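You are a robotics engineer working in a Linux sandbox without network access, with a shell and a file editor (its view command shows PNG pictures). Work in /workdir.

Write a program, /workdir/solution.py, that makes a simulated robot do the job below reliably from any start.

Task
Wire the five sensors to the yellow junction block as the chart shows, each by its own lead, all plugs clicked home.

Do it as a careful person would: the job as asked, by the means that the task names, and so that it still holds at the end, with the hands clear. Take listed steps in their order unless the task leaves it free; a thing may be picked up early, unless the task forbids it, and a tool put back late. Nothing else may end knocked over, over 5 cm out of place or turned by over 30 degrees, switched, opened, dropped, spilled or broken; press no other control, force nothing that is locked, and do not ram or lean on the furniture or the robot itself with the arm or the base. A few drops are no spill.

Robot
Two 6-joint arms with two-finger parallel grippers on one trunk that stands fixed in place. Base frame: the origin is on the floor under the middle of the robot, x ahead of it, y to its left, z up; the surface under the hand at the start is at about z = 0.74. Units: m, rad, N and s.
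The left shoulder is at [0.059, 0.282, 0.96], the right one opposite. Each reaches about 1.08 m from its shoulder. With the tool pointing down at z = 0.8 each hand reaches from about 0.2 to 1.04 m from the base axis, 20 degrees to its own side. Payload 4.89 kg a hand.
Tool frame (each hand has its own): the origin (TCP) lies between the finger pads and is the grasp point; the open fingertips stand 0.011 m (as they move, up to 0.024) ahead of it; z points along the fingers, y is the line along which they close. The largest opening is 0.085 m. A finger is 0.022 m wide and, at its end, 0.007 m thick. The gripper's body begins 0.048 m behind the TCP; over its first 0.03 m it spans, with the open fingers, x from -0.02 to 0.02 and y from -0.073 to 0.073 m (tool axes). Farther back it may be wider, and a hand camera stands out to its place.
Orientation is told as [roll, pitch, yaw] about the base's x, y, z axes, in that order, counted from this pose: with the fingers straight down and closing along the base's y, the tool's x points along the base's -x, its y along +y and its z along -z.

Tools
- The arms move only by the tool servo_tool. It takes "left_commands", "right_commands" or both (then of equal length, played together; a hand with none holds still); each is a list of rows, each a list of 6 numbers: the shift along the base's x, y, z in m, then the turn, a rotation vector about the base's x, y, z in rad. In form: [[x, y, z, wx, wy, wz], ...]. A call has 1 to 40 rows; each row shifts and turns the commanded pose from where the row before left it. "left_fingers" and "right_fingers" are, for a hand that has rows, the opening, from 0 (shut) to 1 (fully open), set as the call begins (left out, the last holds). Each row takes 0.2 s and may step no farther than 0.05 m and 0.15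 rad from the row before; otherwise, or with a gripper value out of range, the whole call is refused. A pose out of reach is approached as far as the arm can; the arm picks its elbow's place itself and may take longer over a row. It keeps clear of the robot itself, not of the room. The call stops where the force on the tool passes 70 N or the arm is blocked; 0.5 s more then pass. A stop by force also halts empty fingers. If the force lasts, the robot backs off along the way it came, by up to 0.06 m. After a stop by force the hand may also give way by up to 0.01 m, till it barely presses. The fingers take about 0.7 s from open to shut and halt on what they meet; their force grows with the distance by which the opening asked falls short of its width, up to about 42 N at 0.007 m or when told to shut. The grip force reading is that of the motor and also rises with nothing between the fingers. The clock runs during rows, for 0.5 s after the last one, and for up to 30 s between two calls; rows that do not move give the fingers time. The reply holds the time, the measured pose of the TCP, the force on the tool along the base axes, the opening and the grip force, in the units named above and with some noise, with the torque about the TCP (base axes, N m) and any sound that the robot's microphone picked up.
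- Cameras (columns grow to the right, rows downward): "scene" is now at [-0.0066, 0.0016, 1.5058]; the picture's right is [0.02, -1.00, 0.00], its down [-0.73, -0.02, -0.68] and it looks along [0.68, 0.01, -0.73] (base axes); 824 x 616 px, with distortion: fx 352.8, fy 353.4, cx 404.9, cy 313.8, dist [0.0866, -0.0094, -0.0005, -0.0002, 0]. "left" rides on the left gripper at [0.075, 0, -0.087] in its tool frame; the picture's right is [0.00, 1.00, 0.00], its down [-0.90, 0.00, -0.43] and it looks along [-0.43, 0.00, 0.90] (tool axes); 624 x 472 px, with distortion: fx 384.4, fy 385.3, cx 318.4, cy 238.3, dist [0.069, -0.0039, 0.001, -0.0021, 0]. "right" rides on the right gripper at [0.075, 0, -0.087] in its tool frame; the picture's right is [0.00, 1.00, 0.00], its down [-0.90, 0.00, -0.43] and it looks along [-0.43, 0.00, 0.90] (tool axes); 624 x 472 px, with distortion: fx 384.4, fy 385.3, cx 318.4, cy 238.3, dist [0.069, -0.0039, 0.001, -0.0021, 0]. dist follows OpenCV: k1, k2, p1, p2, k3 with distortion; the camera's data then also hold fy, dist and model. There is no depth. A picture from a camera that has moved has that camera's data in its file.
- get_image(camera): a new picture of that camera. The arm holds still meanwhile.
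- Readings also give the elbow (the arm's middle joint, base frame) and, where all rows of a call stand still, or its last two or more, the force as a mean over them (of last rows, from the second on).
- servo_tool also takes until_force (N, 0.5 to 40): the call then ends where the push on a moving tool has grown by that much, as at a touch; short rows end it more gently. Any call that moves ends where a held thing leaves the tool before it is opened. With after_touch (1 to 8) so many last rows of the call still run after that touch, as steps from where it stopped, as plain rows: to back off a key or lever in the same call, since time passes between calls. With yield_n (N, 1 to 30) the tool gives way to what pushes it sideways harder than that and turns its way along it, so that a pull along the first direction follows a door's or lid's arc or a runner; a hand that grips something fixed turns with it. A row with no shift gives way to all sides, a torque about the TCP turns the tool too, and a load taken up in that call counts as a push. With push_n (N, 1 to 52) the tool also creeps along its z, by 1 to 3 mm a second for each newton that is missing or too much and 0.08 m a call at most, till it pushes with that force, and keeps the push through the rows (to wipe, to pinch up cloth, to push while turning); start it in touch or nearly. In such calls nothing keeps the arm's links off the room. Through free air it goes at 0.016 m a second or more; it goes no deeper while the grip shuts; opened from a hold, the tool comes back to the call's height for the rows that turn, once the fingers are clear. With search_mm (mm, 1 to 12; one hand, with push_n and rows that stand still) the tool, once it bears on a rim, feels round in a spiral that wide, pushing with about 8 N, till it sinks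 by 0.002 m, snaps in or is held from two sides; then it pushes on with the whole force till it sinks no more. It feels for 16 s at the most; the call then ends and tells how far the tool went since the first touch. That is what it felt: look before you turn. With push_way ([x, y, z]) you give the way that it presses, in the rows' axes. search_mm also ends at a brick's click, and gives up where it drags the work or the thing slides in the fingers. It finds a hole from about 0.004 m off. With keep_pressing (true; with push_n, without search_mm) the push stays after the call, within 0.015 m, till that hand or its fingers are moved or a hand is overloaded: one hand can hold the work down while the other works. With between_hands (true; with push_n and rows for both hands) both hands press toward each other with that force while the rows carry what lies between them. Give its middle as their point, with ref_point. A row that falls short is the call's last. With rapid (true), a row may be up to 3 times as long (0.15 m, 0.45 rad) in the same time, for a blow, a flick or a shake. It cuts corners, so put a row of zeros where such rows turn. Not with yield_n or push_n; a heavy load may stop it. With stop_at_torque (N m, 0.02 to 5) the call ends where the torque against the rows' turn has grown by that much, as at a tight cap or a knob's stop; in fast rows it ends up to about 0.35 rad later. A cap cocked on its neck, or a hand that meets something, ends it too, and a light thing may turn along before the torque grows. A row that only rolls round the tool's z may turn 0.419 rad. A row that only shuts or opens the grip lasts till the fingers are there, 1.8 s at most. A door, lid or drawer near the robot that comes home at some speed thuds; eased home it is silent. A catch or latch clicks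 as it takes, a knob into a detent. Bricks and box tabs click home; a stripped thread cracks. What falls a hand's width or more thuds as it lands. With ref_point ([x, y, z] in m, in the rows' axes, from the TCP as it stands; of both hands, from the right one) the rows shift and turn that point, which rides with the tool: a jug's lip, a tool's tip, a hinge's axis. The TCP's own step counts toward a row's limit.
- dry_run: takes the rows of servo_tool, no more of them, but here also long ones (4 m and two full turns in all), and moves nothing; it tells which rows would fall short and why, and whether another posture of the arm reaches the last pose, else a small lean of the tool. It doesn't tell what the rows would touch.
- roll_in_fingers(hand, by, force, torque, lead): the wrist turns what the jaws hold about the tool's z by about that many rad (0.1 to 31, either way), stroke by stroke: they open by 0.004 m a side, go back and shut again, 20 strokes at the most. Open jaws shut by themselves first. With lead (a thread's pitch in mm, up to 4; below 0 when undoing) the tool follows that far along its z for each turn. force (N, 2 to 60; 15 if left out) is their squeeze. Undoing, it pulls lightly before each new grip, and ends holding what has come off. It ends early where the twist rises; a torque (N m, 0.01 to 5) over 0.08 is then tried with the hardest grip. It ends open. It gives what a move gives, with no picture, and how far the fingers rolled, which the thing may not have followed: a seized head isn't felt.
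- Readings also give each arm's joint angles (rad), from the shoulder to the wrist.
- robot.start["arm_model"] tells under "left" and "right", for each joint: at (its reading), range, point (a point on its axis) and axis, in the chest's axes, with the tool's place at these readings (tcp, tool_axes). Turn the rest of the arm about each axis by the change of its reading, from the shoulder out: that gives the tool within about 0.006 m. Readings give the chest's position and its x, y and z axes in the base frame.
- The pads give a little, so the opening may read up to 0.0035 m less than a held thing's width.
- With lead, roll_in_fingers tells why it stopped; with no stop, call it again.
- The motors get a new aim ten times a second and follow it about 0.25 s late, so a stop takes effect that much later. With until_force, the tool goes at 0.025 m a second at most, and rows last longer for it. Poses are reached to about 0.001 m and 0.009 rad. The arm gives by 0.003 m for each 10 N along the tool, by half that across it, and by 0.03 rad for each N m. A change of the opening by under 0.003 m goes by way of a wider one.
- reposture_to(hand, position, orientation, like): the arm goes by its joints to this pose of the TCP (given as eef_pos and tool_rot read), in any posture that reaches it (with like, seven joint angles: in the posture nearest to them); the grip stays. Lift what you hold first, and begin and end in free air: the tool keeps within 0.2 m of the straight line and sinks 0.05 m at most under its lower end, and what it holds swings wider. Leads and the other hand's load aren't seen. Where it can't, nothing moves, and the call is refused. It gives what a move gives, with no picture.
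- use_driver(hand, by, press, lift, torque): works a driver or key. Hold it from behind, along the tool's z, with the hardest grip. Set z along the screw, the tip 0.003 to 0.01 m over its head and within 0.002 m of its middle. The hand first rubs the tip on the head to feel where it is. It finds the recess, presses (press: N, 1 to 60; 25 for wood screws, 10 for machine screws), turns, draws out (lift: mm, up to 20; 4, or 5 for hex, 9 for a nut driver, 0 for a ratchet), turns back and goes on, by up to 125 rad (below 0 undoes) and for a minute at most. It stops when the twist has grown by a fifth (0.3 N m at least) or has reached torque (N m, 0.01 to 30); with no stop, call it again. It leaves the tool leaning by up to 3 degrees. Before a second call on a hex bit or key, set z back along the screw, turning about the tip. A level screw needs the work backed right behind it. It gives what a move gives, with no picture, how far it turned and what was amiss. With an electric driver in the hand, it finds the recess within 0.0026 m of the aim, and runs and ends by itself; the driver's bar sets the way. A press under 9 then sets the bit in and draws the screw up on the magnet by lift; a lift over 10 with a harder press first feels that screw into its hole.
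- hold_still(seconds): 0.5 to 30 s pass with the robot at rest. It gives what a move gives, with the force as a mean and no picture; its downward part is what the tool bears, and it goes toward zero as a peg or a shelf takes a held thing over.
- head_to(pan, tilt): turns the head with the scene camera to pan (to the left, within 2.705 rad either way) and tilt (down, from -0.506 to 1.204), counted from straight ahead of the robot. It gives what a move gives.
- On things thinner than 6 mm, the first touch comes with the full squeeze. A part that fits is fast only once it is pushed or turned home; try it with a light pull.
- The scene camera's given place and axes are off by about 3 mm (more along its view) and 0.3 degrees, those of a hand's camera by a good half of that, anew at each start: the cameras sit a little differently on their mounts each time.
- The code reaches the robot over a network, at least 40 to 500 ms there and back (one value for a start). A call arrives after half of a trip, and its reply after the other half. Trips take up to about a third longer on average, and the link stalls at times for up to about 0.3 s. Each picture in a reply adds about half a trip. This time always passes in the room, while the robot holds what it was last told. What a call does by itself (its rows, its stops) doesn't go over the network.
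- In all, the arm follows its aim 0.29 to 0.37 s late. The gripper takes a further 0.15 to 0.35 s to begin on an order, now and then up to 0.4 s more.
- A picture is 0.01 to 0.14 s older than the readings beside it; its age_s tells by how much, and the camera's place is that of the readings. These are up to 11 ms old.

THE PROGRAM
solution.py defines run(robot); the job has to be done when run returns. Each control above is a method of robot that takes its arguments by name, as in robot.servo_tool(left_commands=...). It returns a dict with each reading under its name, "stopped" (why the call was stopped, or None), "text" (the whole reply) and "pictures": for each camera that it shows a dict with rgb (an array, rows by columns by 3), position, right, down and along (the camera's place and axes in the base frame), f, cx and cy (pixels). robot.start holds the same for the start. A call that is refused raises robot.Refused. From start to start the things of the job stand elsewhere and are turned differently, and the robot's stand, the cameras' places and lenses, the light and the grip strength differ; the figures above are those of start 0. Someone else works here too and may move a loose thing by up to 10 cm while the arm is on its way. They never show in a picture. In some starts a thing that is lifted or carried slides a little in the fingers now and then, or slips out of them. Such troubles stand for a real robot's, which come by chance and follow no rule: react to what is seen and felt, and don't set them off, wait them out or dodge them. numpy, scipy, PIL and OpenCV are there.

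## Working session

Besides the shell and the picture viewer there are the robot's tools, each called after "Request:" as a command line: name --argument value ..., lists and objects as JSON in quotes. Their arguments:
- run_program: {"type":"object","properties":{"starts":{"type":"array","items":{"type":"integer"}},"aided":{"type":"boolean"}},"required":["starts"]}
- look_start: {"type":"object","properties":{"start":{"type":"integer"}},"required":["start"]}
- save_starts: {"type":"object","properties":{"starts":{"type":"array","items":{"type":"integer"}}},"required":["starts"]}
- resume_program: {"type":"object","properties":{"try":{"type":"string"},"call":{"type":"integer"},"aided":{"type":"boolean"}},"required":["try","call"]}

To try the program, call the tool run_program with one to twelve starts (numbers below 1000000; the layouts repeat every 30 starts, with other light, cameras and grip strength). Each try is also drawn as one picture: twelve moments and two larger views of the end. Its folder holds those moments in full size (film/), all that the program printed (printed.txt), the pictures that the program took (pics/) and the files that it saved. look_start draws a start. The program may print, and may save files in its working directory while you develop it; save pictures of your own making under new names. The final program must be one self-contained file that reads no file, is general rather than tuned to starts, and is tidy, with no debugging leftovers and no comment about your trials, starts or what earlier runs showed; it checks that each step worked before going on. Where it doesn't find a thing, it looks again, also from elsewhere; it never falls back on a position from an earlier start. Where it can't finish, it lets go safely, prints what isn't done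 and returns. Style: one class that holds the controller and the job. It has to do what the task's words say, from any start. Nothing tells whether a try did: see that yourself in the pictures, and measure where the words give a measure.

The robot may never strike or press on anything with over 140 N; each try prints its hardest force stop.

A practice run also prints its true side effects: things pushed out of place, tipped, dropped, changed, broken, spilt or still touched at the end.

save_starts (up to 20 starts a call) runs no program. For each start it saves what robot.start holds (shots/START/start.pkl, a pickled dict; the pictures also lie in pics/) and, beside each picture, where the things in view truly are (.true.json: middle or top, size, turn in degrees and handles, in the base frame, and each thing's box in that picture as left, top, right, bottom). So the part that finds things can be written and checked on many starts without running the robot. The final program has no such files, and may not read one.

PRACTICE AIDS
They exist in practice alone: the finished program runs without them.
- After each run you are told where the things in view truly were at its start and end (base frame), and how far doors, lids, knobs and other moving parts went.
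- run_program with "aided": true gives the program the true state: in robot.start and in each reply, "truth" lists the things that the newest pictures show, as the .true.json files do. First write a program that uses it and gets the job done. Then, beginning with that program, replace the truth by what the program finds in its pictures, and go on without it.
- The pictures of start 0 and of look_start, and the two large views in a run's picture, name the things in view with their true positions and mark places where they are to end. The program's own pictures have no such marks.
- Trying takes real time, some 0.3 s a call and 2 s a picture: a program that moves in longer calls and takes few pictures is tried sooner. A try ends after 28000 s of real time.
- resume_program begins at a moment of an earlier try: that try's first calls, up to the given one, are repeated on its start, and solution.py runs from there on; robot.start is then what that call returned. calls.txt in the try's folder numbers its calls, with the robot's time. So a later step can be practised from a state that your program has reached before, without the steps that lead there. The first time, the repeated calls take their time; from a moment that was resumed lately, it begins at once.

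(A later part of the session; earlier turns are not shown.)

```bash
cd /workdir; sed -n '/INJECT/,$p' runs/030_start170/log.txt | sed -E 's/ +/ /g' | grep -vE "leaning|held grip|stroke" | cut -c1-170 | awk '/hang None/{n++; if(n%7!=1) next} 1' | head -70;  grep -h "press" runs/030_start141/log.txt | head
```

```text
1073.7 c373 INJECT ('port', 0)
1096.0 c380 grip left 0.0148 26.1 {colour=orange seam=[ 0.0026 -0. 0.0256] way=[ 0.5737 -0. 0.8191] sound=True}
1106.8 c388 ! ['heard: pop']
1109.9 c389 rest -0.0006 False
1121.8 c391 back None 0.19 True [ 0.4 -0.1 0.4] [0.02, 0.01, 0.0]
1145.2 c398 INSPECT [('sensor', 2), ('sensor', 1), ('sensor', 4), ('sensor', 0), ('sensor', 3), ('port', 1), ('port', 3), ('port', 4), ('port', 2), ('port', 0)] 0.3739
1170.6 c405 grip left 0.0149 26.5 {colour=orange seam=[ 0.0031 -0. 0.0255] way=[0.5737 0. 0.8191] sound=True}
1182.0 c409 TROUBLE the orange plug did not click home 
1182.0 c409 STEP orange ['left'] True
1206.2 c417 grip right 0.0146 25.5 {colour=orange seam=[ 0.0032 -0. 0.025 ] way=[ 0.5721 -0. 0.8202] sound=True}
1206.2 c419 ! ['heard: pop']
1212.9 c420 STEP orange ['left', 'right'] False
1215.4 c421 meeting [0.04, -0.24, 0.11, 0.6, 0.3, 0.094] 0.0684 1.2358
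1220.7 c423 ! stopped in row 9 (right hand): the held thing left the tool; the commanded pose is now the ['heard: thud']
1223.5 c423 TROUBLE the orange plug has slipped out of the right hand 
1223.5 c423 STEP orange ['left'] False
1226.5 c424 meeting [0.0, 0.24, 0.11, 1.2, 0.3, 0.111] 0.0662 1.7438
1267.7 c435 hang off [-4. -2. 12.] err [-0.3 -0.3 0.3] tilt 49.5 50 doubt 0.0158
1267.7 c435 take 0.0 0.065 0.0156 0.0 35.0
1280.5 c439 grip right 0.0144 25.1 {colour=orange seam=[ 0.0035 -0. 0.0258] way=[ 0.5767 -0. 0.8169] sound=True}
1283.9 c441 STEP orange ['left', 'right'] False
1287.3 c442 meeting [-0.04, 0.24, 0.11, 0.3, 0.3, 0.059] 0.11 1.6133
1316.7 c452 hang off [-31. 22. 11.] err [0. 0.2 0.8] tilt 55.5 57 doubt 0.188
1322.4 c454 hang off [-31. 21. 11.] err [0.1 0.1 0.7] tilt 55.5 57 doubt 0.1942
1330.2 c456 hang off [-31. 21. 11.] err [0.1 0.1 0.7] tilt 55.5 57 doubt 0.192
1335.9 c458 hang off [-31. 21. 11.] err [0.1 0. 0.7] tilt 55.5 57 doubt 0.1919
1341.6 c460 hang off [-31. 21. 11.] err [ 0.2 -0.1 0.7] tilt 55.8 57 doubt 0.1915
1349.4 c462 hang off [-31. 21. 11.] err [ 0.1 -0.1 0.7] tilt 55.7 57 doubt 0.1911
1355.4 c464 hang off [-31. 21. 11.] err [0.2 0. 0.6] tilt 55.6 57 doubt 0.1918
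1355.4 c464 TROUBLE the hanging orange plug is not seen clearly 
1363.6 c465 back None 0.12 True [ 0.3 -0.7 0.4] [-0.01, 0.02, 0.0]
1363.6 c465 STEP orange ['right'] False
1366.5 c466 meeting [-0.04, 0.24, 0.11, 0.3, 0.3, 0.059] 0.0914 1.9052
1392.8 c475 hang off [-30. 22. 12.] err [0.9 0.4 0.2] tilt 55.6 56 doubt 0.1872
1398.5 c477 hang off [-30. 22. 12.] err [0.9 0.4 0.2] tilt 55.4 56 doubt 0.2007
1405.9 c479 hang off [-30. 22. 12.] err [0.8 0.5 0.4] tilt 55.5 56 doubt 0.1866
1411.4 c481 hang off [-30. 22. 12.] err [0.9 0.6 0.5] tilt 55.4 56 doubt 0.1965
1417.2 c483 hang off [-30. 22. 12.] err [0.8 0.5 0.5] tilt 55.3 56 doubt 0.1868
1424.7 c485 hang off [-30. 22. 12.] err [0.9 0.5 0.4] tilt 55.3 56 doubt 0.1872
1430.4 c487 hang off [-30. 22. 12.] err [0.8 0.5 0.4] tilt 55.3 56 doubt 0.1897
1430.4 c487 TROUBLE the hanging orange plug is not seen clearly 
1438.6 c488 back None 0.12 True [ 1.4 -1.1 0.4] [0.0, 0.04, 0.02]
1438.6 c488 STEP orange ['right'] False
1441.3 c489 meeting [-0.04, 0.24, 0.11, -0.3, 0.3, 0.059] 0.0798 1.2752
1468.3 c498 hang off [-12. 35. 11.] err [ 1. 0.5 -0.2] tilt 56.1 57 doubt 0.0973
1473.9 c500 hang off [-12. 35. 11.] err [ 0.9 0.6 -0.2] tilt 56.1 57 doubt 0.0965
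1481.2 c502 hang off [-12. 35. 12.] err [0.7 0.5 0.1] tilt 56.2 57 doubt 0.0895
1486.5 c504 hang off [-12. 35. 12.] err [0.5 0.5 0. ] tilt 56.0 57 doubt 0.0895
1491.7 c506 hang off [-12. 35. 11.] err [ 0.6 0.4 -0.2] tilt 56.1 57 doubt 0.0913
1499.2 c508 hang off [-12. 35. 11.] err [ 0.7 0.3 -0.1] tilt 56.1 57 doubt 0.1027
1504.3 c510 hang off [-12. 35. 12.] err [ 0.8 0.3 -0.1] tilt 56.2 57 doubt 0.1001
1504.3 c510 TROUBLE the hanging orange plug is not seen clearly 
1512.4 c511 back None 0.12 True [0.2 0.1 0.2] [0.04, 0.02, -0.02]
1512.4 c511 STEP orange ['right'] False
1515.3 c512 meeting [-0.04, 0.24, 0.11, 0.3, 0.3, 0.059] 0.0914 1.4152
1542.3 c521 hang off [-30. 22. 12.] err [0.7 1. 0.5] tilt 54.4 56 doubt 0.2192
1548.0 c523 hang off [-30. 22. 12.] err [0.8 0.9 0.4] tilt 54.6 56 doubt 0.2218
1555.8 c525 hang off [-30. 22. 12.] err [0.6 1. 0.6] tilt 54.6 56 doubt 0.2077
1561.4 c527 hang off [-30. 22. 12.] err [0.6 0.9 0.4] tilt 54.9 56 doubt 0.2161
1566.9 c529 hang off [-30. 22. 12.] err [0.7 0.8 0.2] tilt 54.9 56 doubt 0.2007
1574.5 c531 hang off [-30. 22. 12.] err [0.6 0.8 0.5] tilt 54.8 56 doubt 0.1965
1580.4 c533 hang off [-30. 22. 12.] err [0.6 0.8 0.5] tilt 54.6 56 doubt 0.2023
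1580.4 c533 TROUBLE the hanging orange plug is not seen clearly 
1589.1 c534 back None 0.12 True [ 0.2 -0.1 0.3] [-0.01, 0.04, 0.01]
1589.1 c534 STEP orange ['right'] False
1591.8 c535 meeting [-0.04, 0.24, 0.11, 0.3, 0.3, 0.059] 0.0914 1.9052
1617.9 c544 hang off [-29. 23. 12.] err [-0.6 1.2 0.9] tilt 52.0 57 doubt 0.1079
1623.6 c546 hang off [-29. 23. 12.] err [-0.6 1.2 0.8] tilt 51.9 57 doubt 0.1159
1631.5 c548 hang off [-28. 22. 12.] err [0. 0.7 0.8] tilt 55.4 57 doubt 0.2146
1637.0 c550 hang off [-28. 22. 12.] err [0.1 0.4 0.6] tilt 55.3 57 doubt 0.2169
 166.1 c62    press 5 False 0.0045 -1.0 22.2 stopped in row 9 (left hand): the force on the tool changed by as much
 172.1 c66    press 8 False 0.0047 -0.2 21.8 stopped in row 8 (left hand): the force on the tool changed by as much
 177.2 c68    press 11 False 0.0064 -0.3 21.6 stopped in row 16 (left hand): the force on the tool changed by as muc
 182.0 c70    press 14 False 0.0066 0.1 21.2 stopped in row 14 (left hand): the force on the tool changed by as muc
 188.0 c72    press 18 True 0.0104 12.8 21.3 
 227.2 c90    press 5 False 0.0062 -0.5 21.9 stopped in row 7 (right hand): the force on the tool changed by as muc
 231.2 c92    press 8 False 0.0067 0.6 21.6 stopped in row 11 (right hand): the force on the tool changed by as mu
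 237.9 c96    press 11 False 0.0074 0.2 22.1 stopped in row 11 (right hand): the force on the tool changed by as mu
 242.8 c98    press 14 False 0.0101 -3.5 21.6 stopped in row 15 (right hand): the force on the tool changed by as mu
 251.3 c102    press 18 True 0.0124 16.6 22.0 
```

```bash
cd /workdir && ls && ls src dev && wc -l src/*.py && cat src/70_insert.py src/80_job.py
```

```text
__pycache__
build.sh
dev
old
pics
runs
shots
solution.py
src
start0
v
dev:
b1.py
b2.py
base.py
blocked.py
cam.py
col.py
exp1.py
exp2.py
extra.py
h1.py
h2.py
h3.py
h4.py
h5.py
hooks.py
k1.py
lint.py
load.py
mont.py
o.py
over.py
s1.py
s2.py
s3.py
s4.py
seats.py
stats.py
sub.py
sum.sh
t1.py
t2.py
t3.py
t4.py
t5.py
t_survey.py

src:
00_head.py
10_pictures.py
15_rings.py
17_chart.py
20_plugs.py
30_arm.py
40_survey.py
50_find.py
60_grasp.py
65_hang.py
70_insert.py
80_job.py
  136 src/00_head.py
   78 src/10_pictures.py
   46 src/15_rings.py
   80 src/17_chart.py
  177 src/20_plugs.py
  277 src/30_arm.py
  120 src/40_survey.py
   65 src/50_find.py
  186 src/60_grasp.py
  155 src/65_hang.py
  150 src/70_insert.py
  141 src/80_job.py
 1611 total

    # ---------------------------------------------------------------- plugging in

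    def leaning_at(self, hand, grip, key):
        """The best bearing for a hand with this grip at a socket, or None if it has no room there.

        It leans outward at a sensor and forward at a port, which keeps its camera out of the cables.
        """
        spread = np.radians(np.arange(-75, 113, 7.5))
        toward, beside = self.leaning(hand, self.sockets[key], spread), self.parking_pose(other_hand(hand))
        reach, gap = self.room(hand, *self.holding_pose(grip, self.sockets[key] + SHOULDER * UP, toward), PLUG_OPENING, key, beside)
        reach = np.minimum(reach, self.posture(hand, *self.holding_pose(grip, self.sockets[key] + 0.15 * UP, toward)).reach)
        wanted = bearing(-self.axes[:, 0]) - side_of(hand) * (1.5 if key[0] == "sensor" else 0.6)
        cost = np.abs(wrapped(toward - wanted)) + 60 * np.maximum(0.014 - gap, 0) + 20 * np.maximum(0.03 - reach, 0)
        cost[(reach < 0.008) | (gap < 0.002)] = np.inf
        log("  leaning", hand, key, np.degrees(wrapped(toward - wanted)[cost.argmin()]).round(), gap[cost.argmin()], reach[cost.argmin()])
        return toward[cost.argmin()] if np.isfinite(cost.min()) else None

    def depth_in(self, hand, key):
        """How deep the tip of a hand's plug is under a socket's face."""
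        place, axes = self.pose(hand)
        return self.sockets[key][2] - (place + axes @ self.held[hand].seam)[2] + TIP

    def unload(self, hand):
        """Give way till the tool bears hardly any force."""
        for _ in range(3):
            force = self.force(hand)
            if np.linalg.norm(force) < 2:
                return
            self.send({hand: [np.r_[np.clip(0.00022 * force, -0.006, 0.006), 0, 0, 0], np.zeros(6)]})

    def sweep(self, hand, key):
        """Feel for a socket's face beside the hole, and stroke outward with the plug's tip to push cables off it."""
        grip, over = self.held[hand], self.aim[hand]
        turn = bearing(self.axes[:, 0]) + 2.1 * self.attempts[key]
        self.shift(hand, 0.01 * level(turn) - 0.009 * UP, step=0.004, until_force=4)
        self.shift(hand, -0.012 * UP, step=0.001, until_force=3)
        depth = self.depth_in(hand, key)
        log("  face", depth)
        if abs(depth - 0.001) > 0.0035:
            self.shift(hand, 0.012 * UP, step=0.004)
            self.follow(hand, [over], step=0.004)
            if depth > 0:
                grip.sound = False
                raise Trouble(f"the {grip.colour} plug has shifted in the fingers")
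            return
        middle = np.r_[over[0][:2], self.pose(hand)[0][2] + 0.0015]
        self.shift(hand, 0.0015 * UP)
        for way in level(turn + np.pi * np.array([3, 2, 4, 1, 5, 0]) / 3):
            places = middle + np.arange(0.015, min(0.03 + 0.012 * self.attempts[key], 0.07), 0.003)[:, None] * way
            reach, gap = self.room(hand, places, np.array([over[1]] * len(places)))
            last = np.r_[(reach[1:] < 0.005) | (gap[1:] < 0.002), True].argmax()
            self.follow(hand, [(middle, over[1]), (places[last], over[1])], until_force=6)
            log("   stroke", np.linalg.norm(places[last] - middle), not self.reading["stopped"])
            self.follow(hand, [(middle, over[1])], step=0.012)

    def press(self, hand):
        """Push a plug down till it stops; tell whether it clicked."""
        self.shift(hand, -0.022 * UP, step=0.001, until_force=22)
        return self.heard("snap")

    def push_home(self, hand, key):
        """Push a plug that touches its socket in, feeling round for the hole if need be; tell whether it clicked."""
        grip, clicked = self.held[hand], self.heard("snap")
        if self.depth_in(hand, key) > 0.003:
            clicked |= self.press(hand)
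        if not clicked and self.depth_in(hand, key) < 0.006:
            tip = self.aim[hand][1] @ (grip.seam + TIP * grip.way)
            self.send({hand: [np.zeros(6)] * 5}, push_n=25, search_mm=7, push_way=[0, 0, -1], ref_point=tip.tolist())
            log("  searched", self.heard("snap"), self.depth_in(hand, key), self.force(hand))
            clicked = self.heard("snap")
            if np.linalg.norm((self.stance(hand)[0] - self.sockets[key])[:2]) < 0.01:
                self.unload(hand)
                clicked |= self.press(hand)
        log("  push", clicked, round(self.depth_in(hand, key), 4), self.force(hand), (self.stance(hand)[0] - self.sockets[key])[:2].round(4))
        return clicked

    def leave_seated(self, hand, key, clicked=True):
        """Let go of a plug that has clicked and holds against a light pull; draw any other one out again."""
        grip, pops = self.held[hand], self.pops
        self.unload(hand)
        shifted = not -0.007 < self.depth_in(hand, key) < 0.014
        if not clicked or self.shift(hand, 0.008 * UP, step=0.001, until_force=4) or self.heard("pop"):
            self.attempts[key] += 1
            grip.sound = not shifted and self.attempts[key] % 5 > 0
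            self.shift(hand, 0.03 * UP, step=0.003)
            self.pops = pops
            raise Trouble(f"the {grip.colour} plug did not click home")
        self.unload(hand)
        self.plugged[key], self.attempts[key] = grip.colour, 0
        self.let_go(hand)

    def plug_in(self, hand, key, toward):
        """Bring a hand's plug over a socket, push it home and let go."""
        grip, over = self.held[hand], self.sockets[key] + (TIP + 0.016) * UP
        self.inspected = False
        self.carry({hand: (over, toward)}, step=0.012, rest=2)
        self.settle(hand, *self.holding_pose(grip, over, toward))
        note_held(self, hand, self.picture(hand), "over")
        if self.attempts[key]:
            self.sweep(hand, key)
        if self.depth_in(hand, key) < -0.008:
            self.shift(hand, -0.012 * UP, step=0.004, until_force=6)
        self.shift(hand, -0.015 * UP, step=0.001, until_force=6)
        log("  touch", round(self.depth_in(hand, key), 4), self.force(hand))
        self.check_grips()
        self.leave_seated(hand, key, self.depth_in(hand, key) > -0.007 and self.push_home(hand, key))

    def grip_standing(self, hand, key):
        """Grip the plug that should stand in a socket; if the fingers find none there, note the socket as empty."""
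        toward = self.leaning_at(hand, USUAL_GRIP, key)
        if toward is None:
            raise Trouble(f"the {hand} hand has no room at a {key[0]}")
        plug = Record(colour=self.plugged[key], seam=self.sockets[key] + SHOULDER * UP, way=-UP)
        place, axes = self.holding_pose(USUAL_GRIP, plug.seam, toward)
        if other_hand(hand) in self.held:
            self.carry({other_hand(hand): self.waiting_stance(other_hand(hand), key, toward)})
        else:
            self.make_way_for(hand)
        self.opening[hand] = PLUG_OPENING
        self.travel(hand, place - 0.12 * axes[:, 2], axes)
        self.follow(hand, [(place, axes)], step=0.006, rest=2, until_force=8)
        self.settle(hand, place, axes, 0.0008)
        self.set_fingers(hand, 0.0, rows=6)
        if self.reading[hand + "_width"] < 0.01:
            del self.plugged[key]
            self.doubted = []
        self.grip(hand, plug)

    def unplug(self, hand, key):
        """Grip a plug that stands in a socket, and pull it out."""
        self.grip_standing(hand, key)
        (seam, toward), pops = self.stance(hand), self.pops
        self.shift(hand, 0.03 * UP, step=0.002, until_force=25)
        self.pops = pops
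        if self.depth_in(hand, key) > 0 or not self.holding(hand):
            self.unload(hand)
            self.let_go(hand)
            self.doubted.append(key)
            raise Trouble(f"the {self.plugged[key]} plug does not come out")
        del self.plugged[key]
        self.carry({hand: (seam + 0.1 * UP, toward)})

    def try_seat(self, hand, key):
        """Push a plug that may have come loose home, and try it with a light pull. A click shows that it was the loose one."""
        self.grip_standing(hand, key)
        del self.plugged[key]
        if self.press(hand):
            self.doubted, self.inspected = [], False
        self.leave_seated(hand, key)

    # ---------------------------------------------------------------- the job

    def waiting_stance(self, hand, key, toward):
        """Where a hand holds its plug while the other hand, leaning toward a bearing, works at a socket."""
        aside = np.clip(side_of(hand) * wrapped(bearing(-self.axes[:, 0]) - toward) + 1.9, 0.45, 1.3)
        seam = np.r_[self.sockets[key][:2], self.table + 0.21] + 0.22 * level(bearing(-self.axes[:, 0]) - side_of(hand) * aside)
        return seam, self.leaning(hand, seam, 0.7)

    def outer_hand(self, key, partner):
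        """The hand on a socket's side of its row; for the middle one, that on the side with fewer cables."""
        taken = sum(k - SOCKETS // 2 for kind, k in self.plugged if kind == key[0])
        return HANDS[5 * (key[1] - SOCKETS // 2) - 0.5 * (partner[1] - SOCKETS // 2) - taken > 0]

    def connect_first(self, sensor, port):
        """With both plugs of a lead held, plug the one for the sensor in; a bad grip is first made anew."""
        hand = self.outer_hand(sensor, port)
        other = other_hand(hand)
        bearings = {hand: self.leaning_at(hand, self.held[hand], sensor), other: self.leaning_at(other, self.held[other], port)}
        for giver, toward in bearings.items():
            if not self.held[giver].sound or toward is None:
                return self.take_hanging(giver, *self.give_up(giver))
        if np.linalg.norm(self.stance(hand)[0] - self.sockets[sensor]) > 0.1:
            self.bring_abreast()
            self.carry({hand: (self.sockets[sensor] + 0.16 * UP, bearings[hand]), other: self.waiting_stance(other, sensor, bearings[hand])}, step=0.025)
        self.plug_in(hand, sensor, bearings[hand])

    def connect_second(self, hand, key, tied):
        """Plug the held plug of a lead in, whose other plug stands in a socket."""
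        toward = self.leaning_at(hand, self.held[hand], key)
        if toward is None or not self.held[hand].sound:
            return self.unplug(other_hand(hand), tied)
        self.make_way_for(hand)
        if np.linalg.norm(self.stance(hand)[0] - self.sockets[key]) > 0.1:
            seam = self.sockets[tied] + 0.25 * unit((self.sockets[key] - self.sockets[tied]) * [1, 1, 0]) + 0.21 * UP
            self.carry({hand: (seam, toward)})
            self.carry({hand: (self.sockets[key] + 0.17 * UP, toward)})
        self.plug_in(hand, key, toward)

    def inspect(self):
        """Look at the plugs that should be home. Doubt those that are not seen; after a pop doubt all, the likeliest last."""
        self.cables = [box(self.local(0.07, 0, 0.095), [0.12, 0.16, 0.095], self.axes)]
        views = []
        for hand, aside in (("left", -0.8), ("left", -0.2), ("right", 0.7)):
            along = level(bearing(self.axes[:, 0]) + aside)
            with contextlib.suppress(Trouble):
                views.append(self.look_at(self.local(0.055, 0, 0.06), 0.32, hand, along=1.3 * along - UP, downward=bearing(-along), within=0.4 + 0.2 * self.setbacks))
        if not views:
            raise Trouble("the plugs are out of sight")
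        self.cables = []
        note_seats(self, views)
        body, seam = ({key: colour_over(views, colour, self.sockets[key], *heights) for key, colour in self.plugged.items()}
                      for heights in ((0.02, 0.034), (0.014, 0.017)))
        self.doubted = sorted((key for key in self.plugged if self.pops or body[key] < 0.3), key=lambda key: -body[key] - seam[key])
        self.pops, self.inspected = 0, True
        log("INSPECT", self.doubted, min(body.values(), default=1))

    def unconnected(self):
        """The leads of which a plug is not yet in its socket."""
        return [colour for colour in LEADS if sum(plugged == colour for plugged in self.plugged.values()) < 2]

    def finished(self):
        return self.inspected and not (self.unconnected() or self.doubted or self.pops)

    def continue_lead(self, colour):
        """Do the next thing for a lead that has been begun, going by what the hands hold and what is plugged in."""
        free, tied = sorted(self.wiring[colour], key=lambda key: key in self.plugged)
        log("STEP", colour, list(self.held), tied in self.plugged)
        if len(self.held) == 2:
            self.connect_first(*self.wiring[colour])
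        elif not self.held:
            self.unplug(self.outer_hand(tied, free), tied)
        elif tied in self.plugged:
            self.connect_second(next(iter(self.held)), free, tied)
        else:
            keeper = next(iter(self.held))
            self.take_hanging(other_hand(keeper), *self.let_hang(keeper))

    def next_step(self):
        loose = self.unconnected()
        begun = [grip.colour for grip in self.held.values()] + [colour for colour in loose if colour in self.plugged.values()]
        self.doubted = [key for key in self.doubted if key in self.plugged]
        if not self.wiring:
            self.survey()
        elif begun:
            self.continue_lead(begun[0])
        elif self.doubted:
            key = self.doubted.pop()
            self.try_seat(self.outer_hand(key, key), key)
        elif self.pops or not loose:
            self.inspect()
        else:
            self.fetch_lead(loose)

    def recover(self):
        """After a step that failed: note what has slipped out, and draw empty hands back."""
        self.cables = []
        for hand in HANDS:
            if hand in self.held and not self.holding(hand):
                del self.held[hand]
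            if hand not in self.held and self.aim[hand][0][2] < self.table + 0.3:
                self.opening[hand] = max(self.opening[hand], PLUG_OPENING)
                self.draw_clear(hand)

    def withdraw(self):
        """Leave both hands empty and clear of everything."""
        with contextlib.suppress(Trouble):
            if self.setbacks:
                self.recover()
            if self.held:
                self.put_down()
        for hand in HANDS:
            with contextlib.suppress(Trouble):
                if hand in self.held:
                    self.let_go(hand)
                self.park(hand)

    def do_job(self):
        failures = 0
        while not self.finished() and failures < 40 and self.setbacks < 8:
            try:
                if self.setbacks:
                    self.recover()
                self.next_step()
                self.setbacks = 0
            except (Trouble, ValueError, cv2.error) as trouble:
                log("TROUBLE", trouble, "" if isinstance(trouble, Trouble) else traceback.format_exc())
                print(f"Setback: {trouble}.")
                failures += 1
                self.setbacks += 1
        self.withdraw()
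        if self.unconnected():
            print(f"Not done: these leads are not connected: {', '.join(self.unconnected())}.")
        elif not self.finished():
            print("Not done: the last check that all plugs are still home.")
        else:
            print("Done: all five leads are connected.")


def run(robot):
    Wiring(robot).do_job()
```

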